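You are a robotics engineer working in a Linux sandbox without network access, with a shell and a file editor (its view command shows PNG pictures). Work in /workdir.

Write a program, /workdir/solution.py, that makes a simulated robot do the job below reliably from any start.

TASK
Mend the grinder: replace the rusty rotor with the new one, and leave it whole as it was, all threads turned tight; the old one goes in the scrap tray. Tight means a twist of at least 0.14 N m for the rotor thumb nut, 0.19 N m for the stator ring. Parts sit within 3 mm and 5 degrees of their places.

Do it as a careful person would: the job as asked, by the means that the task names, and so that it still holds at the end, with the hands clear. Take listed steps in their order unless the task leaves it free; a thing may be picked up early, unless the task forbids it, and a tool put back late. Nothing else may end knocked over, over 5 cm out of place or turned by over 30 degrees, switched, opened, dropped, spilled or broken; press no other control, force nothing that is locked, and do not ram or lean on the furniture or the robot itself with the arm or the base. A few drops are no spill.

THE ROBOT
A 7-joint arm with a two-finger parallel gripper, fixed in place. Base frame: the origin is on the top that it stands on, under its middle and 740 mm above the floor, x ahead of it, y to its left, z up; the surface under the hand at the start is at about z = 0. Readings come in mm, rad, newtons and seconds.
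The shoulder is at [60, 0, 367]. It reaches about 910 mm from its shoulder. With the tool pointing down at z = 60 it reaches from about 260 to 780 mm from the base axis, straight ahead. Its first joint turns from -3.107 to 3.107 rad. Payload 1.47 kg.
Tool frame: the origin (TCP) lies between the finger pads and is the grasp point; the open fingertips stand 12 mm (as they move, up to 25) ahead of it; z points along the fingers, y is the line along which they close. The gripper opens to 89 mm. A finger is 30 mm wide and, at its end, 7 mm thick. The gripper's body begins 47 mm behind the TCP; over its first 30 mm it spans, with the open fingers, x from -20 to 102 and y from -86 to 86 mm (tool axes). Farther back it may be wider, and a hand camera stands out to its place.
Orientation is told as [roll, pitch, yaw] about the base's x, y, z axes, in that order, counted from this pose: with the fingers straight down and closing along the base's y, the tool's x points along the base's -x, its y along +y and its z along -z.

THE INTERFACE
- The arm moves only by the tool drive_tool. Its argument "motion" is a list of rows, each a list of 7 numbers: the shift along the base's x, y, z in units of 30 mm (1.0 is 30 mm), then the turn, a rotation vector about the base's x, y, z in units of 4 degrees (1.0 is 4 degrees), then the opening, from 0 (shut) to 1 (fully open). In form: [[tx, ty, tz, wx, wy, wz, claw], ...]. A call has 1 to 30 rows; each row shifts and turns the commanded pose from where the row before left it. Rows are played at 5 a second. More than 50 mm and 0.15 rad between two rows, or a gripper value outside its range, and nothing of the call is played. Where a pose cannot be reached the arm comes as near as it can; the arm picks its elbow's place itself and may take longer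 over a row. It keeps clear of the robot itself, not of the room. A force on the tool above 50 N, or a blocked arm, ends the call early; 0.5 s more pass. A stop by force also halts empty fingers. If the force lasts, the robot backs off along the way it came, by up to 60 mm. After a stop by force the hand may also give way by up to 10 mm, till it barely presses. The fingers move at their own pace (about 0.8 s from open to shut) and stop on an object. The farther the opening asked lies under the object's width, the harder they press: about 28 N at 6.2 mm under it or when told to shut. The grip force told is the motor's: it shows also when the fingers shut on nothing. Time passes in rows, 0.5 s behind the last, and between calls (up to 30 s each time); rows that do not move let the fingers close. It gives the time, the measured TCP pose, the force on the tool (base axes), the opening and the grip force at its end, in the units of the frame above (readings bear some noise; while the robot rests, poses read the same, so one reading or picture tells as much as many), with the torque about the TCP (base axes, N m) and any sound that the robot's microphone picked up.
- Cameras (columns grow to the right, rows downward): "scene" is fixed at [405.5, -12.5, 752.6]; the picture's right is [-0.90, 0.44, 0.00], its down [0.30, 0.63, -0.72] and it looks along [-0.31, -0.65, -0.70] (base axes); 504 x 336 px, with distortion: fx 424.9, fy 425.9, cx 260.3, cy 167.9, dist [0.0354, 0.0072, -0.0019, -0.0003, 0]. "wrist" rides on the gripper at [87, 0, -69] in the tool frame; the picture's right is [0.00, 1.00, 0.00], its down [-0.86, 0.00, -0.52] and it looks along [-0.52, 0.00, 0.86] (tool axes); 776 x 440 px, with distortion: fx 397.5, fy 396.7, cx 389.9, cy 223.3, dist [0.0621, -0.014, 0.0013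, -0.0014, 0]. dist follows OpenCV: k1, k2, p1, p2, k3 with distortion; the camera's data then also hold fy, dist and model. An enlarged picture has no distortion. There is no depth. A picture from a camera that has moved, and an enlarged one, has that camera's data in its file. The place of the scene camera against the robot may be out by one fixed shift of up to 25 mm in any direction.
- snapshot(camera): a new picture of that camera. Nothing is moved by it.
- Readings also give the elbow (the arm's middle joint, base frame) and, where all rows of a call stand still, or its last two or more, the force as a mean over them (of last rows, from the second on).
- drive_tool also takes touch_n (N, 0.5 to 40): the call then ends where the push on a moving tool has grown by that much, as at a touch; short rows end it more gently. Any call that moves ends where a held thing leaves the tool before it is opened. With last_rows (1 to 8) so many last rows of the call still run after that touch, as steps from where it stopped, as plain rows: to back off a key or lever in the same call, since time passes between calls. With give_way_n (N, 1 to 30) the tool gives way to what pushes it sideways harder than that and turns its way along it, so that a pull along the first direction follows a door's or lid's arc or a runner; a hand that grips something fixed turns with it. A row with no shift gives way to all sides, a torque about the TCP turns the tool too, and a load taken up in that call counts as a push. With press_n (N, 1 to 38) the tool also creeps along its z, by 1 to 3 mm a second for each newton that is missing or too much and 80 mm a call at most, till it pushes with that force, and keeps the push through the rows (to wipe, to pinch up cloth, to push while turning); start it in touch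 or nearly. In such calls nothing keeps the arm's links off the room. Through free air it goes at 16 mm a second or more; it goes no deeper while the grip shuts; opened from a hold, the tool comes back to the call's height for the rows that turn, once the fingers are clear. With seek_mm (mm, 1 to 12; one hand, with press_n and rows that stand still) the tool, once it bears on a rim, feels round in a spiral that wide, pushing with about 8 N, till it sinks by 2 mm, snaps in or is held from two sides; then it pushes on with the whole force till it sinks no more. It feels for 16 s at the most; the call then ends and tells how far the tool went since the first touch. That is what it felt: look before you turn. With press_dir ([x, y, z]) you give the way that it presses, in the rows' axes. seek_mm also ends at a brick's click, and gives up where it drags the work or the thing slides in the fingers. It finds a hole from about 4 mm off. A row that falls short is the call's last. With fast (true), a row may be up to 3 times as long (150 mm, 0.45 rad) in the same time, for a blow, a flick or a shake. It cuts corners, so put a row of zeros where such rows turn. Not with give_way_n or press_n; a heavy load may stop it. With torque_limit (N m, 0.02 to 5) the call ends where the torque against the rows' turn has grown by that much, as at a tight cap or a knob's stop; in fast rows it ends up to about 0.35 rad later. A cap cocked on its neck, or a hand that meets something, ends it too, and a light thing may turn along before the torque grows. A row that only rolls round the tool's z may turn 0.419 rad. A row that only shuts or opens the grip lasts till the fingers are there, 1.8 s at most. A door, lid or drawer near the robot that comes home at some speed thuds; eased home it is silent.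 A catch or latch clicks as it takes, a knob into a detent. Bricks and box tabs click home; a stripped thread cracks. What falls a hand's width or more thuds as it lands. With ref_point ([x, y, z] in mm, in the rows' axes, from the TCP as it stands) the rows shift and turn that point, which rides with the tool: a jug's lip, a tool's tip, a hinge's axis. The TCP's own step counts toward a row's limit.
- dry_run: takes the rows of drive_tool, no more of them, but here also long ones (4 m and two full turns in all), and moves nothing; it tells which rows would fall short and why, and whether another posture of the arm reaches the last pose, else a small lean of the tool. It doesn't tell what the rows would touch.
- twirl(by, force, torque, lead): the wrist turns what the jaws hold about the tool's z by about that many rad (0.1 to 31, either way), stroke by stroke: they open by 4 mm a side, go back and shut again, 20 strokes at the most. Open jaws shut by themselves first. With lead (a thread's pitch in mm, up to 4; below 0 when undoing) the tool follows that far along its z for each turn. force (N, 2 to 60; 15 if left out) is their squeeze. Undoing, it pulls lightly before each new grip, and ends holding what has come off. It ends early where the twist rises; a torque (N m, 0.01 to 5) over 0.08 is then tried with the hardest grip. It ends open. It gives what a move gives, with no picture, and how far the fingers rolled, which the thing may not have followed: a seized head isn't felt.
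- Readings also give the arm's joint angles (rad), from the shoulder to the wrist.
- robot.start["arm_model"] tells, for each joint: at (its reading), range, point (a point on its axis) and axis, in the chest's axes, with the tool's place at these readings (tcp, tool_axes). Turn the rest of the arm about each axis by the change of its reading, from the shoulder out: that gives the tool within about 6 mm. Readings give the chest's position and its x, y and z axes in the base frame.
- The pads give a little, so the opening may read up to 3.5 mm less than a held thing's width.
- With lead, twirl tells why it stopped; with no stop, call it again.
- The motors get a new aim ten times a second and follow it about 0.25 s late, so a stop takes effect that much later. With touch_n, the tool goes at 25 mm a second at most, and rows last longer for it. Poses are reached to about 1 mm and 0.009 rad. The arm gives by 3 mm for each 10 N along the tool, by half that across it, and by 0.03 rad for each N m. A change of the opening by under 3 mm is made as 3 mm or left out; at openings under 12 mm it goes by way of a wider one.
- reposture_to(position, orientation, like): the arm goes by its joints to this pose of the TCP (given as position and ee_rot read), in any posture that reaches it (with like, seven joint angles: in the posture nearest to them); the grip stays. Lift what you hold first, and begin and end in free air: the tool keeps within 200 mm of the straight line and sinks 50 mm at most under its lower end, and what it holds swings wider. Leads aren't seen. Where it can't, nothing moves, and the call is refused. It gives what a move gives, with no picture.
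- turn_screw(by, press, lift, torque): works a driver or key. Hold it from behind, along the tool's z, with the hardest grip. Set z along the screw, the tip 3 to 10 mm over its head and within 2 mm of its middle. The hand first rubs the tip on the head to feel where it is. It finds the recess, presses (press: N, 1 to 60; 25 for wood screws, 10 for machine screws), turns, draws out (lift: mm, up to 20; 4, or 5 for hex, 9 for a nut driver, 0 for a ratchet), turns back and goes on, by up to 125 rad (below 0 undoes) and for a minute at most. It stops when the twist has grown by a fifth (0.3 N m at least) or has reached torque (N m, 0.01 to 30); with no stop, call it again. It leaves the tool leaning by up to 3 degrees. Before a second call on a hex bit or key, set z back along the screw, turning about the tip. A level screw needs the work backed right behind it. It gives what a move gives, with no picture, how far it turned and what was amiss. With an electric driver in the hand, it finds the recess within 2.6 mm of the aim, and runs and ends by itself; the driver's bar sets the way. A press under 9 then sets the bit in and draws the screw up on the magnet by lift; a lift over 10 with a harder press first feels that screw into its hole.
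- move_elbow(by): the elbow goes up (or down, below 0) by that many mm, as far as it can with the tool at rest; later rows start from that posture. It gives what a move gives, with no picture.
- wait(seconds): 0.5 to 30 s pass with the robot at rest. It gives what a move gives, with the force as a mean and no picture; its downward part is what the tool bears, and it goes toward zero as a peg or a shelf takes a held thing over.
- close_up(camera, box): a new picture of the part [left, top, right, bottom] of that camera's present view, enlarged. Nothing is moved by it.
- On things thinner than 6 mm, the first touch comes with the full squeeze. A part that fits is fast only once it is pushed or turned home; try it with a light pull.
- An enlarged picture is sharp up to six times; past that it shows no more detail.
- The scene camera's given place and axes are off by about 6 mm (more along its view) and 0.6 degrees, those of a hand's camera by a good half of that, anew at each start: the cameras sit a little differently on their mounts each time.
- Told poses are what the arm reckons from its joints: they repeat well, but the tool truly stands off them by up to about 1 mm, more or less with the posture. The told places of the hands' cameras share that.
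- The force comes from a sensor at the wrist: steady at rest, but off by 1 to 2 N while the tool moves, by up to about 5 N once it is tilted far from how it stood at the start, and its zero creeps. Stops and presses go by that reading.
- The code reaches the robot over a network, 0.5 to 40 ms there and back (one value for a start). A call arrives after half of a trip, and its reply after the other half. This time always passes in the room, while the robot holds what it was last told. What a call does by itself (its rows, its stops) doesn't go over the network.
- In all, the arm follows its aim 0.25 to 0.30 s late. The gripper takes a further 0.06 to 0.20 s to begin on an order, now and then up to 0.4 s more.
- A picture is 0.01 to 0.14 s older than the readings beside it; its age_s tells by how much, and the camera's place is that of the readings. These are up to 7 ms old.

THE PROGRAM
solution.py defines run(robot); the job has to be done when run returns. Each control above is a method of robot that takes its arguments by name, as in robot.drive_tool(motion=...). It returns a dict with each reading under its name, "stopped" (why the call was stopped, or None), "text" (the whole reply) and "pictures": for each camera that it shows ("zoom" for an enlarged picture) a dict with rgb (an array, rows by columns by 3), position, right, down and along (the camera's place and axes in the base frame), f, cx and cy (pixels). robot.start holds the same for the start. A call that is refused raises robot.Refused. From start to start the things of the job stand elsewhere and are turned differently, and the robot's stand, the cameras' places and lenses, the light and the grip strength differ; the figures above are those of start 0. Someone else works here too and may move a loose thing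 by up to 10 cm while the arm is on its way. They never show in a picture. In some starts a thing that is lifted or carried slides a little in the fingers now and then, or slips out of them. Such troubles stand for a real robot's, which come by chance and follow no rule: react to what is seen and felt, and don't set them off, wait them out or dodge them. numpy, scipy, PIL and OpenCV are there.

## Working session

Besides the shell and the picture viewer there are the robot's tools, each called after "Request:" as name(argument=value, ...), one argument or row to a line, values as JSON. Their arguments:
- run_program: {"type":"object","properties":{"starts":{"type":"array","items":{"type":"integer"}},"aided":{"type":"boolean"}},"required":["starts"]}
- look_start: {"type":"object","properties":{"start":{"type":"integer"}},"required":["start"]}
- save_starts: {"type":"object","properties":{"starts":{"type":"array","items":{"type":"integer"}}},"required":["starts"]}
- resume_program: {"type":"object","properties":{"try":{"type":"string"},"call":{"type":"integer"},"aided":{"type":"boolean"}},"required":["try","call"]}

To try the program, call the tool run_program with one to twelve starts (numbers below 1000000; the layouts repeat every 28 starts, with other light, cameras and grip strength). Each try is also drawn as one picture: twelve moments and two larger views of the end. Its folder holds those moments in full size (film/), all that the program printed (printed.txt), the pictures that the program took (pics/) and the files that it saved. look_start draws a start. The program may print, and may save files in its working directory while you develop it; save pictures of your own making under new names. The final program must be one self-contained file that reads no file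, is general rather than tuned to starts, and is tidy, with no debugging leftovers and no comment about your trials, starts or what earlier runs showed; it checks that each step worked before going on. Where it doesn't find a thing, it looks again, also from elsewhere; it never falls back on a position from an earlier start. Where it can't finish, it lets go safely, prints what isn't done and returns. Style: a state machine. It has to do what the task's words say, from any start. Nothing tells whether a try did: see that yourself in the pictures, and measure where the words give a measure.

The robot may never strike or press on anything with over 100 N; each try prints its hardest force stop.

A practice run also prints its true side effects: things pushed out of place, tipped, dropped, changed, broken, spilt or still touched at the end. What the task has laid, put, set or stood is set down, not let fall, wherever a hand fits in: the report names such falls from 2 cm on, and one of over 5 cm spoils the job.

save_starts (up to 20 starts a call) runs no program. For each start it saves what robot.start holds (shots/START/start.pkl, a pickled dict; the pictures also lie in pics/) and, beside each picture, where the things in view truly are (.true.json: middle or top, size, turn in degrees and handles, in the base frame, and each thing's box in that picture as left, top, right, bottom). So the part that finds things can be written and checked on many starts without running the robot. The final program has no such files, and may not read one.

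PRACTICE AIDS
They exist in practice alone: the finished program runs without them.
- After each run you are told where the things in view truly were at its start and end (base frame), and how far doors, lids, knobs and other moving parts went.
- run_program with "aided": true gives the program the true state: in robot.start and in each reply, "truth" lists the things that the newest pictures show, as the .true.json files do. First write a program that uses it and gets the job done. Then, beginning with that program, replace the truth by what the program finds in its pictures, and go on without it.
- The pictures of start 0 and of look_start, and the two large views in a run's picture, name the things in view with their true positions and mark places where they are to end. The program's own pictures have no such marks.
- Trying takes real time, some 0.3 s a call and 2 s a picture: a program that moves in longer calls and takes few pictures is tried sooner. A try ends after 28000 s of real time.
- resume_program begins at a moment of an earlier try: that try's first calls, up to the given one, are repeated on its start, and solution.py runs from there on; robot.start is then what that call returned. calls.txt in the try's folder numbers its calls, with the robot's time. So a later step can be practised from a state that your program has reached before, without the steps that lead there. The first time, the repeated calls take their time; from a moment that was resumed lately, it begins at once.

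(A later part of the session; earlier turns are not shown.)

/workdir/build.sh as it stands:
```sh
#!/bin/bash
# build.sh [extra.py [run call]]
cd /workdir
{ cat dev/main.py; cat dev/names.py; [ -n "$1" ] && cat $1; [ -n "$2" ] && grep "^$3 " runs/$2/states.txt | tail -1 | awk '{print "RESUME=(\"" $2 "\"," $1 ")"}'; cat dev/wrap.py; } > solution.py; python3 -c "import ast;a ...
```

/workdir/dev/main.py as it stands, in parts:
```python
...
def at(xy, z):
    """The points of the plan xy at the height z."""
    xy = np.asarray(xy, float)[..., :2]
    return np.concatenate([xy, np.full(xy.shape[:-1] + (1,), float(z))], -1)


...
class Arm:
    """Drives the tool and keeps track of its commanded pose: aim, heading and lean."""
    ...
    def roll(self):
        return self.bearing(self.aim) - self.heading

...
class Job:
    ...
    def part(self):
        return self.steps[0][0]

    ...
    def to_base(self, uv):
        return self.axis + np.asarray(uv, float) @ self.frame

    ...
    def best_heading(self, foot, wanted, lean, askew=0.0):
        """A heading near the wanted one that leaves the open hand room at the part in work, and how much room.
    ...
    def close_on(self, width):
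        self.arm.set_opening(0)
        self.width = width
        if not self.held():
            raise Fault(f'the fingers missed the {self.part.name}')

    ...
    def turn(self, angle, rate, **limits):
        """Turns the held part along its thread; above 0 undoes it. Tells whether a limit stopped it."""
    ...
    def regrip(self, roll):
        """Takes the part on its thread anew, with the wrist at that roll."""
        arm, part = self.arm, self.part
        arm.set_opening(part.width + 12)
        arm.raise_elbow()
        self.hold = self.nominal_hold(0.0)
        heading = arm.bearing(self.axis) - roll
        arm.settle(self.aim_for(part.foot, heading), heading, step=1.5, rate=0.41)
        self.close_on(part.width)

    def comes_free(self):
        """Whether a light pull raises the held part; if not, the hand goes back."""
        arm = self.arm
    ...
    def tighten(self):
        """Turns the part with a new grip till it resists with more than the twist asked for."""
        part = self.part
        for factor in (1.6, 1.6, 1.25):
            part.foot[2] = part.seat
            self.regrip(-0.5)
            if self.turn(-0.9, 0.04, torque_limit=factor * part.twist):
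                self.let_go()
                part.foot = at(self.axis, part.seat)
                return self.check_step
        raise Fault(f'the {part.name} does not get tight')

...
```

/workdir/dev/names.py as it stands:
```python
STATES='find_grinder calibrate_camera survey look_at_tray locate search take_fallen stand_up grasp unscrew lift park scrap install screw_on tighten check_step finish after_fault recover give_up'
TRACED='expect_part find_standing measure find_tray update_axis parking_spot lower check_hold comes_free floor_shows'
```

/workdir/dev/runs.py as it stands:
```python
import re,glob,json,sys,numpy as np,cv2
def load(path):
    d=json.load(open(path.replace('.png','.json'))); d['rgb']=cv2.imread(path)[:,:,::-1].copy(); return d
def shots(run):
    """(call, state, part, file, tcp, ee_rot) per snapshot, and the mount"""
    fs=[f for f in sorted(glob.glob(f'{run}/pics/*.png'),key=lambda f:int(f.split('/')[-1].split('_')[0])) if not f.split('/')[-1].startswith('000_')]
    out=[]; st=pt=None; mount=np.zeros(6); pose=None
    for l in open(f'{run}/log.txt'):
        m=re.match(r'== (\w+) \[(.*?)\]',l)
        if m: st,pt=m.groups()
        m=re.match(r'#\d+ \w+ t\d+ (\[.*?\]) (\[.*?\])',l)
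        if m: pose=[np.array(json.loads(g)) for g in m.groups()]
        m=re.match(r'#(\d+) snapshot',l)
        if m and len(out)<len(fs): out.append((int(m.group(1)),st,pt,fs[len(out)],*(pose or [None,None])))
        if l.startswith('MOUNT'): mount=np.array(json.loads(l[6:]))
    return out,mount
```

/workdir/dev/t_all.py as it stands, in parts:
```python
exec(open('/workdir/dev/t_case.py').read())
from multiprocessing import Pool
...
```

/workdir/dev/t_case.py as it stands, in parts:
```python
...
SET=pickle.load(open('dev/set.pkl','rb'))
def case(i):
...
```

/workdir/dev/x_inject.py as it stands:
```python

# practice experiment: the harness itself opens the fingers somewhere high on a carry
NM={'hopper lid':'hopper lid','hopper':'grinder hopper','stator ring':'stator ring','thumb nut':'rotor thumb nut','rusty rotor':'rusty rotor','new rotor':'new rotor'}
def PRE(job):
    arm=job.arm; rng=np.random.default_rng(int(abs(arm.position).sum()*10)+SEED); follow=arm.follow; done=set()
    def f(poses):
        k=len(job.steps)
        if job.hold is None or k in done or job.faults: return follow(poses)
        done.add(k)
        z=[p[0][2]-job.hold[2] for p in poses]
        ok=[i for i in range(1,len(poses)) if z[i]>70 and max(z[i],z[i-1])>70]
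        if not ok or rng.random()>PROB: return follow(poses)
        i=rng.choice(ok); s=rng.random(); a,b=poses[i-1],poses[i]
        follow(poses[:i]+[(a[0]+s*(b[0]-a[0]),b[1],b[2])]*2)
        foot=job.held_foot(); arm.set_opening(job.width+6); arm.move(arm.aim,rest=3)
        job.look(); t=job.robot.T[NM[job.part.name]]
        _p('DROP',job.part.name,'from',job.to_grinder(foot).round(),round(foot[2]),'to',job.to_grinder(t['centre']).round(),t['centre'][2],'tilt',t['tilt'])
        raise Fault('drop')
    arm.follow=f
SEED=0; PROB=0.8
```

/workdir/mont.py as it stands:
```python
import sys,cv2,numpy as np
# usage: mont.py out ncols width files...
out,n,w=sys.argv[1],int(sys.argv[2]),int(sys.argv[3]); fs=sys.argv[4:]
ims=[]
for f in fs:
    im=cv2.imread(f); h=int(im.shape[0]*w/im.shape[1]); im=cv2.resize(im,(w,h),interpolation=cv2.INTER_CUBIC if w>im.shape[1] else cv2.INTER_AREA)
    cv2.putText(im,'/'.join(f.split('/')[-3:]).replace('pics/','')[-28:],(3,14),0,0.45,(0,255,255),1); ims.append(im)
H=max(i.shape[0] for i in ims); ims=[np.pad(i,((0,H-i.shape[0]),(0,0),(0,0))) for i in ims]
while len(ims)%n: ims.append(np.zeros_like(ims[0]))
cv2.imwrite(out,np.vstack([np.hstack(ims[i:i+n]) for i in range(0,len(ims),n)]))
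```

Request:
resume_program(
  try="runs/034_start19",
  call=195,
  aided=true,
)

```text
start 19: the program ran to its end; ended at 578 s after 225 calls; force stops 0; side effects: none; picture: runs/035_start19/film.png
truly, at the start (base frame, mm): new rotor middle [366.0, 57.0, 21.0], turned 152.0 degrees; grinder hopper middle [534.0, -67.0, 134.0], turned 135.0 degrees; hopper lid middle [534.0, -67.0, 165.0], turned 135.0 degrees; stator ring middle [534.0, -67.0, 89.0], turned 135.0 degrees; scrap top [707.0, -276.0, 13.0], turned 135.0 degrees; colloid grinder middle [499.0, -112.0, 56.0], turned 135.0 degrees; grinder kit board middle [502.0, -99.0, 5.0], turned 135.0 degrees
truly, at the end (base frame, mm): grinder hopper middle [533.0, -67.0, 134.0], turned 135.0 degrees; hopper lid middle [533.0, -67.0, 165.0], turned 135.0 degrees; stator ring middle [533.0, -67.0, 89.0], turned -154.0 degrees; rusty rotor middle [707.0, -274.0, 25.0], turned 120.0 degrees; scrap top [707.0, -276.0, 13.0], turned 135.0 degrees; colloid grinder middle [498.0, -113.0, 56.0], turned 135.0 degrees; grinder kit board middle [502.0, -99.0, 5.0], turned 135.0 degrees; scrap tray middle [707.0, -276.0, 22.0], turned 135.0 degrees; grinder leaflet middle [369.0, -388.0, 133.0], turned 148.0 degrees
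The grinder is whole and tight with its new rotor; the rusty one lies in the scrap tray.
t 578
```

```bash
cd /workdir && grep TIGHT runs/035*/log.txt; awk '/^== screw_on/{f=1} /^== tighten/{f=0; print l2; print l1} f{l2=l1; l1=$0}' runs/035*/log.txt | sed -E 's/ j \[[^]]*\]//' | cut -c1-170
```

```text
TIGHT thumb nut -0.01:0.170/-87.0 -0.02:0.200/-87.0 -0.03:0.230/-87.0 -0.04:0.220/-88.0 -0.05:0.090/-88.0 -0.06:0.230/-88.0 -0.07:0.220/-89.0 -0.00:-0.240/-88.0 0.01:-0.240/-87.0 0.02:-0.230/-86.0 0.03:-0.230/-86.0 0.04:-0.220/-85.0 0.05:-0.230/-85.0 0.06:-0.220/-85.0 0.07:-0.200/-84.0 0.08:-0.210/-83.0 0.09:-0.200/-82.0
TIGHT stator ring -0.01:0.230/-154.0 -0.02:0.390/-154.0 -0.03:0.300/-155.0 -0.04:0.410/-155.0 -0.05:0.330/-156.0 -0.06:0.380/-156.0 -0.07:0.420/-157.0 -0.00:-0.180/-154.0 0.01:-0.160/-154.0 0.02:-0.220/-153.0 0.03:-0.160/-152.0 0.04:-0.210/-152.0 0.05:-0.220/-151.0 0.06:-0.210/-151.0 0.07:-0.200/-150.0 0.08:-0.090/-149.0 0.09:-0.080/-149.0
#249 dr30 t394 [532.3, -65.6, 120.4] [0.0, 0.005, -2.826] F [0.3, 0.4, 0.6] Tz -0.17 w 23.0 28 stopped in row 15: the torque grew by the amount asked;M
      ~ rotor thumb nut [534.0, -67.0, 100.0] tilt 0 yaw -87.0 rel [1.7, -1.4, -20.4]
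      ~ stator ring [533.0, -67.0, 89.0] tilt 0 yaw -77.0 rel [1.4, -1.2, -9.8]
#334 dr22 t502 [531.7, -65.2, 98.0] [0.001, -0.009, 2.359] F [0.6, 2.5, 0.8] Tz -0.27 w 56.2 27 stopped in row 12: the torque grew by the amount asked;M
```

```bash
cd /workdir && for r in runs/021_* runs/023_* runs/034_*; do awk -v r=${r#runs/} '/^== tighten/{f=1} /^== check_step/{f=0} f&&/^#/{match($0,/Tz [-0-9.]+/); t=substr($0,RSTART+3,RLENGTH-3); if($0~/torque grew/){match($0,/in row [0-9]+/); o=o" | "p" -> "t" ("substr($0,RSTART+7,RLENGTH-7)")"; match($0,/ w [0-9.]+ [0-9]+/); split(substr($0,RSTART,RLENGTH),q," "); g=q[3]} p=t} END{print r,o,"grip",g}' $r/log.txt; done
```

```text
021_start10  | 0.01 -> -0.07 (8) | -0.05 -> -0.35 (3) grip 28
021_start11  grip 
021_start17  | -0.01 -> -0.11 (4) | -0.01 -> -0.34 (3) grip 28
021_start2  | -0.03 -> -0.26 (3) | -0.07 -> -0.36 (3) grip 28
021_start3  | 0.01 -> -0.21 (3) | 0.03 -> -0.33 (3) grip 28
021_start4  | 0.0 -> -0.2 (4) | -0.04 -> -0.23 (2) grip 28
021_start5  | 0.02 -> -0.05 (6) | 0.04 -> -0.18 (3) grip 28
021_start6  | 0.0 -> -0.11 (8) | 0.07 -> -0.33 (2) grip 28
021_start7  | -0.04 -> -0.17 (3) | 0.07 -> -0.36 (7) grip 28
021_start9  | -0.01 -> -0.24 (4) | 0.05 -> -0.13 (3) grip 28
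023_start1  | 0.0 -> -0.23 (3) | -0.03 -> -0.18 (3) grip 28
023_start11  | 0.0 -> -0.08 (3) | -0.05 -> -0.1 (3) grip 27
023_start14  | -0.01 -> -0.07 (4) | 0.04 -> -0.25 (2) grip 27
023_start7  | -0.02 -> -0.06 (6) | -0.08 -> -0.28 (3) grip 28
034_start15  | -0.01 -> -0.19 (3) | -0.06 -> -0.17 (3) grip 28
034_start16  | 0.01 -> -0.14 (4) | -0.01 -> -0.21 (3) grip 28
034_start18  | 0.01 -> -0.19 (3) | 0.04 -> -0.1 (3) grip 28
034_start19  | -0.01 -> -0.21 (3) | -0.08 -> -0.28 (3) grip 27
034_start20  | 0.04 -> -0.08 (4) | 0.04 -> -0.23 (3) grip 28
034_start21  | 0.02 -> -0.14 (3) | 0.07 -> -0.19 (3) grip 29
```

```bash
cd /workdir && python3 - <<'EOF'
s=open('dev/main.py').read()
def rep(a,b,n=1):
    global s
    assert s.count(a)==n,(a,s.count(a)); s=s.replace(a,b)
rep('''        """Takes the part on its thread anew, with the wrist at that roll."""''','''        """Takes the part on its thread anew, with the wrist at that roll. Tells how much the grip alone twists it."""''')
rep("""step=1.5, rate=0.41)
        self.close_on(part.width)
""","""step=1.5, rate=0.41)
        zero = arm.now['ft_torque'][2]
        self.close_on(part.width)
        return float(np.clip(arm.now['ft_torque'][2] - zero, -0.1, 0.1))
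""")
rep("""            self.regrip(-0.5)
            if self.turn(-0.9, 0.04, torque_limit=factor * part.twist):""","""            twist = self.regrip(-0.5)
            if self.turn(-0.9, 0.04, torque_limit=factor * part.twist - twist):""")
open('dev/main.py','w').write(s)
EOF
sed -i 's/^SEED=0; PROB=0.8/SEED=1; PROB=0.6/' dev/x_inject.py; ./build.sh dev/x_inject.py
```

```text
(no output)
```

Request:
run_program(
  starts=[23,24,25,26,27],
  aided=true,
)

```text
start 23: the program ran to its end; ended at 1407 s after 863 calls; force stops 0; side effects: none; picture: runs/036_start23/film.png
truly, at the start (base frame, mm): new rotor middle [563.0, 103.0, 21.0], turned 72.0 degrees; grinder hopper middle [640.0, -103.0, 134.0], turned 135.0 degrees; hopper lid middle [640.0, -103.0, 165.0], turned 135.0 degrees; stator ring middle [640.0, -103.0, 89.0], turned 135.0 degrees; scrap top [813.0, -311.0, 13.0], turned 135.0 degrees; grinder leaflet middle [356.0, -373.0, 133.0], turned 155.0 degrees; colloid grinder middle [605.0, -148.0, 56.0], turned 135.0 degrees
truly, at the end (base frame, mm): grinder hopper middle [641.0, -103.0, 134.0], turned -51.0 degrees; hopper lid middle [641.0, -104.0, 165.0], turned 16.0 degrees; stator ring middle [640.0, -103.0, 89.0], turned -168.0 degrees; rusty rotor middle [802.0, -307.0, 25.0], turned -104.0 degrees; scrap top [813.0, -311.0, 13.0], turned 135.0 degrees; colloid grinder middle [605.0, -148.0, 56.0], turned 135.0 degrees; grinder kit board middle [608.0, -134.0, 5.0], turned 135.0 degrees; scrap tray middle [813.0, -311.0, 22.0], turned 135.0 degrees
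The grinder is whole and tight with its new rotor; the rusty one lies in the scrap tray.
t 1407 hopper lid#66:the fingers met something on their way round ; hopper lid#92:the fingers met something on their way round ; hopper lid#119:the fingers met something on their way round ; hopper lid#145:t

start 24: the program ran to its end; ended at 1027 s after 578 calls; force stops 0; side effects: none; picture: runs/036_start24/film.png
truly, at the start (base frame, mm): new rotor middle [305.0, -393.0, 21.0], turned -142.0 degrees; grinder hopper middle [286.0, -534.0, 134.0], turned 45.0 degrees; hopper lid middle [286.0, -534.0, 165.0], turned 45.0 degrees; stator ring middle [286.0, -534.0, 89.0], turned 45.0 degrees; scrap top [78.0, -707.0, 13.0], turned 45.0 degrees; grinder leaflet middle [68.0, -313.0, 133.0], turned 46.0 degrees; colloid grinder middle [241.0, -499.0, 56.0], turned 45.0 degrees; scrap tray middle [78.0, -707.0, 22.0], turned 45.0 degrees; grinder kit board middle [254.0, -502.0, 5.0], turned 45.0 degrees
truly, at the end (base frame, mm): new rotor middle [287.0, -534.0, 81.0], turned -142.0 degrees; grinder hopper middle [72.0, -575.0, 34.0], turned 16.0 degrees; hopper lid middle [406.0, -462.0, 22.0], turned 48.0 degrees; rotor thumb nut middle [471.0, -267.0, 21.0], turned 171.0 degrees; stator ring middle [198.0, -671.0, 39.0], turned 110.0 degrees; rusty rotor middle [78.0, -706.0, 25.0], turned 24.0 degrees; scrap top [78.0, -707.0, 13.0], turned 45.0 degrees; scrap tray middle [78.0, -707.0, 22.0], turned 45.0 degrees; colloid grinder middle [241.0, -499.0, 56.0], turned 45.0 degrees; grinder kit board middle [254.0, -502.0, 5.0], turned 45.0 degrees; grinder leaflet middle [68.0, -313.0, 133.0], turned 46.0 degrees
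Not finished: the thumb nut was not found. Still to do: thumb nut to the grinder; stator ring to the grinder; hopper to the grinder; hopper lid to the grinder
t 1027 thumb nut#282:the fingers missed the thumb nut; thumb nut#309:the thumb nut is upside down and slides over ; thumb nut#413:the thumb nut is not where it was left; thumb nut#577:the thumb nut was not f

start 25: the program ran to its end; ended at 436 s after 244 calls; force stops 0; side effects: none; picture: runs/036_start25/film.png
truly, at the start (base frame, mm): new rotor middle [483.0, 537.0, 21.0], turned 5.0 degrees; grinder hopper middle [530.0, 375.0, 134.0], turned 90.0 degrees; hopper lid middle [530.0, 375.0, 165.0], turned 90.0 degrees; stator ring middle [530.0, 375.0, 89.0], turned 90.0 degrees; scrap top [505.0, 105.0, 13.0], turned 90.0 degrees; colloid grinder middle [473.0, 368.0, 56.0], turned 90.0 degrees; grinder kit board middle [485.0, 375.0, 5.0], turned 90.0 degrees; grinder leaflet middle [185.0, 413.0, 133.0], turned 83.0 degrees; scrap tray middle [505.0, 105.0, 22.0], turned 90.0 degrees
truly, at the end (base frame, mm): new rotor middle [483.0, 537.0, 21.0], turned 5.0 degrees; grinder hopper middle [409.0, 479.0, 34.0], turned -68.0 degrees; hopper lid middle [458.0, 255.0, 22.0], turned 94.0 degrees; rotor thumb nut middle [530.0, 375.0, 100.0], turned 90.0 degrees; stator ring middle [396.0, 12.0, 39.0], turned -102.0 degrees; rusty rotor middle [530.0, 375.0, 81.0], turned 90.0 degrees; scrap top [504.0, 104.0, 13.0], turned 90.0 degrees; scrap tray middle [504.0, 104.0, 22.0], turned 90.0 degrees
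Not finished: stopped in row 10: the arm was blocked (forearm on something outside); the commanded pose is now the measured one. Still to do: stator ring to the board; thumb nut to the board; rusty rotor to the tray; new rotor to the grinder; thumb nut to the grinder; stator ring to the grinder; hopper to the grinder; hopper lid to the grinder
t 436 stator ring#174:the fingers met something on their way round ; stator ring#207:stopped in row 3: the arm was blocked (forear; stator ring#210:stopped in row 11: the arm was blocked (forea; stator ring

start 26: the program ran to its end; ended at 1169 s after 685 calls; force stops 0; side effects: none; picture: runs/036_start26/film.png
truly, at the start (base frame, mm): new rotor middle [208.0, 386.0, 21.0], turned -162.0 degrees; grinder hopper middle [425.0, 330.0, 134.0], turned -180.0 degrees; hopper lid middle [425.0, 330.0, 165.0], turned -180.0 degrees; stator ring middle [425.0, 330.0, 89.0], turned 180.0 degrees; scrap top [695.0, 305.0, 13.0], turned 180.0 degrees; colloid grinder middle [432.0, 273.0, 56.0], turned 180.0 degrees; grinder kit board middle [425.0, 285.0, 5.0], turned 180.0 degrees; grinder leaflet middle [435.0, -74.0, 133.0], turned 175.0 degrees
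truly, at the end (base frame, mm): grinder hopper middle [422.0, 331.0, 134.0], turned 63.0 degrees; hopper lid middle [422.0, 330.0, 165.0], turned -177.0 degrees; stator ring middle [423.0, 330.0, 89.0], turned 63.0 degrees; rusty rotor middle [695.0, 305.0, 25.0], turned 163.0 degrees; scrap top [695.0, 305.0, 13.0], turned -180.0 degrees; colloid grinder middle [431.0, 273.0, 56.0], turned -179.0 degrees; grinder kit board middle [425.0, 285.0, 5.0], turned 180.0 degrees; scrap tray middle [695.0, 305.0, 22.0], turned -180.0 degrees
The grinder is whole and tight with its new rotor; the rusty one lies in the scrap tray.
t 1169 hopper lid#64:the hopper lid did not come down on the board; stator ring#456:stopped in row 10: the held thing left the to; hopper#638:stopped in row 6: the held thing left the too

start 27: the program ran to its end; ended at 1112 s after 632 calls; force stops 0; side effects: none; picture: runs/036_start27/film.png
truly, at the start (base frame, mm): new rotor middle [364.0, -327.0, 21.0], turned 164.0 degrees; grinder hopper middle [330.0, -475.0, 134.0], turned 90.0 degrees; hopper lid middle [330.0, -475.0, 165.0], turned 90.0 degrees; stator ring middle [330.0, -475.0, 89.0], turned 90.0 degrees; scrap top [305.0, -745.0, 13.0], turned 90.0 degrees; colloid grinder middle [273.0, -482.0, 56.0], turned 90.0 degrees; grinder leaflet middle [-31.0, -464.0, 133.0], turned 74.0 degrees; grinder kit board middle [285.0, -475.0, 5.0], turned 90.0 degrees
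truly, at the end (base frame, mm): new rotor middle [331.0, -475.0, 81.0], turned 70.0 degrees; grinder hopper middle [387.0, -580.0, 34.0], turned 90.0 degrees; hopper lid middle [258.0, -595.0, 22.0], turned 90.0 degrees; rotor thumb nut middle [309.0, -398.0, 21.0], turned -120.0 degrees; stator ring middle [210.0, -355.0, 39.0], turned -159.0 degrees; rusty rotor middle [301.0, -733.0, 25.0], turned 77.0 degrees; scrap top [305.0, -745.0, 13.0], turned 90.0 degrees; colloid grinder middle [273.0, -482.0, 56.0], turned 90.0 degrees; grinder kit board middle [285.0, -475.0, 5.0], turned 90.0 degrees; grinder leaflet middle [-31.0, -464.0, 133.0], turned 74.0 degrees
Not finished: the fingers met something on their way round the thumb nut. Still to do: thumb nut to the grinder; stator ring to the grinder; hopper to the grinder; hopper lid to the grinder
t 1112 thumb nut#375:stopped in row 16: the held thing left the to; thumb nut#403:the fingers met something on their way round ; thumb nut#433:the fingers met something on their way round ; thumb nut#461:the
```

```bash
cd /workdir && cat > brief.sh <<'EOF'
#!/bin/bash
# brief.sh run from to
awk -v a=$2 -v b=$3 '/^#[0-9]+ /{n=substr($1,2)+0; c=$0} /^ +~/{l=$0; sub(/ yaw.*/,"",l); sub(/^ +/,"",l)} n>=a&&n<=b{ if(/^DROP/||/^== take_f/||/parking_spot/) print n, substr($0,1,105); if(/^== after_f/&&!/drop$/){split(c,q,"]"); print n, substr($0,16,85), "@", substr(q[1],index(q[1],"[")) "]", l} }' runs/$1/log.txt
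EOF
chmod +x brief.sh; ./brief.sh 036_start27 370 500 | cut -c1-190; echo; ./brief.sh 036_start25 130 215| cut -c1-190; echo; ./brief.sh 036_start24 270 460| cut -c1-190; echo; ./brief.sh 036_start23 0 120| cut -c1-190
```

```text
375 [thumb nut] stopped in row 16: the held thing left the tool; the commanded pose is no @ [326.2, -446.0, 144.0] ~ rotor thumb nut [309.0, -398.0, 21.0] tilt 90
397 == take_fallen [thumb nut] [309.7, -397.6, 21.1, 0.86, -0.51, 0.0]
403 [thumb nut] the fingers met something on their way round the thumb nut @ [315.9, -401.7, 47.4] ~ rotor thumb nut [309.0, -398.0, 21.0] tilt 90
428 == take_fallen [thumb nut] [309.7, -397.6, 21.1, 0.87, -0.5, 0.0]
433 [thumb nut] the fingers met something on their way round the thumb nut @ [309.6, -397.5, 47.7] ~ rotor thumb nut [309.0, -398.0, 21.0] tilt 90
455 == take_fallen [thumb nut] [309.7, -397.3, 20.3, 0.87, -0.49, -0.02]
461 [thumb nut] the fingers met something on their way round the thumb nut @ [316.7, -400.0, 47.1] ~ rotor thumb nut [309.0, -398.0, 21.0] tilt 90
487 == take_fallen [thumb nut] [309.7, -397.6, 20.37, 0.86, -0.51, 0.0]
491 [thumb nut] the fingers met something on their way round the thumb nut @ [310.2, -397.4, 48.0] ~ rotor thumb nut [309.0, -398.0, 21.0] tilt 90

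142    . parking_spot 0.00 -> ([585.58, 222.2, 9.0], 2.10) 
146 DROP stator ring from [-76. -34.] 71 to [-162.   -0.] 38.0 tilt 90
169 == take_fallen [stator ring] [529.18, 211.16, 38.9, 0.85, -0.52, 0.03]
174 [stator ring] the fingers met something on their way round the stator ring @ [529.9, 211.1, 77.8] ~ stator ring [542.0, 272.0, 37.0] tilt 90
196 == take_fallen [stator ring] [541.68, 272.06, 37.45, -0.27, -0.96, 0.02]
204    . parking_spot 1.30 0.00 -> ([409.58, 30.2, 9.0], 1.09) 
207 [stator ring] stopped in row 3: the arm was blocked (forearm on something outside); t @ [405.0, 23.4, 76.4] ~ stator ring [409.0, 31.0, 74.0] tilt 15
208    . parking_spot 1.30 0.00 -> ([409.58, 30.2, 9.0], 1.09) 
210 [stator ring] stopped in row 11: the arm was blocked (forearm on something outside);  @ [402.9, 22.0, 81.2] ~ stator ring [407.0, 30.0, 77.0] tilt 24
211    . parking_spot 1.30 0.00 -> ([409.58, 30.2, 9.0], 1.09) 
213 [stator ring] stopped in row 10: the arm was blocked (forearm on something outside);  @ [402.1, 22.8, 83.1] ~ stator ring [406.0, 30.0, 73.0] tilt 26
214    . parking_spot 1.30 0.00 -> ([409.58, 30.2, 9.0], 1.09) 

282 [thumb nut] the fingers missed the thumb nut @ [406.2, -301.8, 36.8] ~ rotor thumb nut [458.0, -276.0, 16.0] tilt 180
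309 [thumb nut] the thumb nut is upside down and slides over its thread @ [287.1, -534.0, 120.7] ~ rotor thumb nut [286.0, -534.0, 100.0] tilt 180
311    . parking_spot 1.20 0.00 -> ([470.78, -270.18, 9.0], 1.42) 
413 [thumb nut] the thumb nut is not where it was left @ #413 snapshot wrist ] ~ rotor thumb nut [471.0, -267.0, 21.0] tilt 90

36    . parking_spot 0.00 -> ([663.91, -255.08, 9.0], -0.20) 
40 DROP hopper lid from [-64.  39.] 142 to [-69.  39.] 33.0 tilt 31
61 == take_fallen [hopper lid] [660.53, -181.28, 33.07, 0.37, -0.37, 0.85]
66 [hopper lid] the fingers met something on their way round the hopper lid @ [660.8, -181.5, 77.2] ~ hopper lid [660.0, -180.0, 33.0] tilt 31
87 == take_fallen [hopper lid] [660.83, -181.28, 32.67, 0.39, -0.37, 0.84]
92 [hopper lid] the fingers met something on their way round the hopper lid @ [660.7, -180.9, 77.3] ~ hopper lid [660.0, -180.0, 32.0] tilt 31
114 == take_fallen [hopper lid] [660.43, -181.28, 32.77, 0.4, -0.36, 0.84]
119 [hopper lid] the fingers met something on their way round the hopper lid @ [660.0, -181.3, 77.2] ~ grinder hopper [640.0, -102.0, 134.0] tilt 0
```

```bash
cd /workdir && awk '/^#311 /{f=1} f&&/best_pose|find_standing|expect_part/' runs/036_start24/log.txt | cut -c1-120 | head -14; python3 dev/t_set.py 036_start25 036_start24 036_start27 >/tmp/set.txt; grep -m2 "start25.*ring" /tmp/set.txt; python3 - <<'EOF'
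exec(open('/workdir/dev/t_case.py').read())
i=[k for k,c in enumerate(SET) if c['run']=='036_start25' and c['part']=='stator ring'][-1]
c,vs,job,part=case(i)
job.arm=Arm.__new__(Arm); job.arm.__dict__.update(c['state']['arm']); job.hold=np.zeros(3); job.width=58
plan,bare=job.board
inside = cv2.distanceTransform(bare.astype(np.uint8), cv2.DIST_L2, 5) * 4
for v in range(180,-100,-20):
    row=''
    for u in range(-380,381,20):
        p=job.to_base((u,v)); k=np.rint((p-plan[0,0])/4).astype(int)
        if inside[k[0],k[1]]<34: row+='   .'; continue
        h,r=job.best_heading(at(p,9),0,1.3); row+='%4d'%max(r,-99)
    print('%4d'%v,row.replace('    ','   '))
EOF
```

```text
   . find_standing (., ., .) [470.78, -270.18] -> None 
   . best_pose thumb nut 96336 (0.61, [472.18, -266.68, 18.3, -0.14, -0.99, -0.08]) 2.3s
   . best_pose thumb nut 0 (0.00, None) 0.1s
   . best_pose thumb nut 1324 (0.60, [472.08, -266.68, 20.18, 0.14, 0.99, 0.05]) 0.9s
   . find_standing (., ., .) [446.55, -311.49] -> None 
   . best_pose thumb nut 93771 (0.62, [472.45, -267.59, 17.8, 0.15, 0.99, 0.0]) 2.4s
   . best_pose thumb nut 0 (0.00, None) 0.1s
   . best_pose thumb nut 1324 (0.59, [471.55, -267.59, 19.8, -0.13, -0.99, 0.0]) 0.9s
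   . find_standing (., ., .) [319.27, -438.76] -> None 
   . best_pose thumb nut 73656 (0.37, [239.27, -581.16, 27.3, 0.73, 0.68, -0.04]) 3.1s
   . best_pose thumb nut 36126 (0.36, [277.77, -538.76, 80.69, 0.5, 0.2, 0.84]) 2.7s
   . find_standing (., ., .) [192.0, -566.04] -> None 
   . best_pose thumb nut 68094 (0.40, [50.5, -641.44, 24.4, 0.7, -0.63, -0.35]) 3.9s
   . best_pose thumb nut 36126 (0.37, [285.0, -529.54, 85.79, -0.23, -0.43, 0.87]) 2.6s
0 036_start25 [152, 156, 159] stator ring 82684 ([530.0, 212.0, 38.0], 90.0, '-122.0') 53, 0.0]) 8.1s
1 036_start25 [162, 165, 169] stator ring 1373 ([530.0, 212.0, 38.0], 90.0, '-122.0') 2, 0.03]) 1.4s
 180    .   .   .   .   .   .   .   .   .   .   .   .   .   .   .   .   .   .   .   .   .   .   .   .   .   .   .   .   .   .   .   .   .   .   .   .   .   .   .
 160    .   .   .   .   .   .   .   .   .   .   .   .   .   .   .   .   .   .   .   .   .   .   .   .   .   .   .   .   .   .   .   .   .   .   .   .   .   .   .
 140    .   .  11   9   5   1   0   0   0   0   0   0   0   0   0   .   .   .   .   .   .   .   .   .   0   0  -4  -6   0   0   0   0   0   0 -99 -99 -99   .   .
 120    .   .  14   0   0   0   0   0   0   0   0   0   0   0   0   .   .   .   .   .   .   .   .   .   0  -3 -12 -16  -1   0   0   0   0 -99 -99 -99 -99   .   .
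 100    .   .   .   .   .   .   .   .   .   .   0   0   0   0   0   .   .   .   .   .   .   .   .   .   0  -7 -17 -11   0   0   0   0   0 -99 -99 -99 -99   .   .
  80    .   .   .   .   .   .   .   .   .   .   0   0   0   0   0   .   .   .   .   .   .   .   .   .  -7  -5  -7   .   .   .   0   0 -99 -99 -99 -99 -99   .   .
  60    .   .   .   .   .   .   .   .   .   .   0   0   0   0   0   .   .   .   .   .   .   .   .   . -17 -11   .   .   .   .  -4   0 -99 -99 -99 -99 -99   .   .
  40    .   .   .   .   .   .   .   .   .   .   0   0   0   0  -7   .   .   .   .   .   .   .   .   . -11 -13   .   .   .   .  -2 -99 -99 -99 -99 -99 -99   .   .
  20    .   .   .   .   .   .   .   .   .   .   0   0   0  -7 -11   .   .   .   .   .   .   .   .   . -13 -11   .   .   .   . -99 -99 -99 -99 -99 -99 -99   .   .
   0    .   .   .   .   .   .   .   .   .   .   0   0   0 -10 -11   .   .   .   .   .   .   .   .   . -11  -6   0   0   0 -99 -99 -99 -99 -99 -99 -99 -99   .   .
 -20    .   .   .   .   .   .   .   .   .   .   0   1   0  -9 -11   .   .   .   .   .   .   .   .   . -13 -10   0   0 -99 -99 -99 -99 -99 -99 -99 -99 -99   .   .
 -40    .   .   .   .   .   .   .   .   .   .   0   1   3  -4 -11   .   .   .   .   .   .   .   .   .  -9  -7  -7   0 -99 -99 -99 -99 -99 -99 -99 -99 -99   .   .
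 -60    .   .   .   .   .   .   .   .   .   0   1   3   3   3 -11   .   .   .   .   .   .   .   .   .  -7  -3   2 -99 -99 -99 -99 -99 -99 -99 -99 -99 -99   .   .
 -80    .   .   .   .   .   .   .   .   .   .   .   .   .   .   .   .   .   .   .   .   .   .   .   .   .   .   .   .   .   .   .   .   .   .   .   .   .   .   .
```

```bash
cd /workdir && ls runs/036_start25/film | tail -4; python3 mont.py /tmp/a.png 2 640 $(ls runs/036_start25/film/* | tail -4 | head -2)
```

```text
08_221s.png
09_308s.png
10_369s.png
11_436s.png
```

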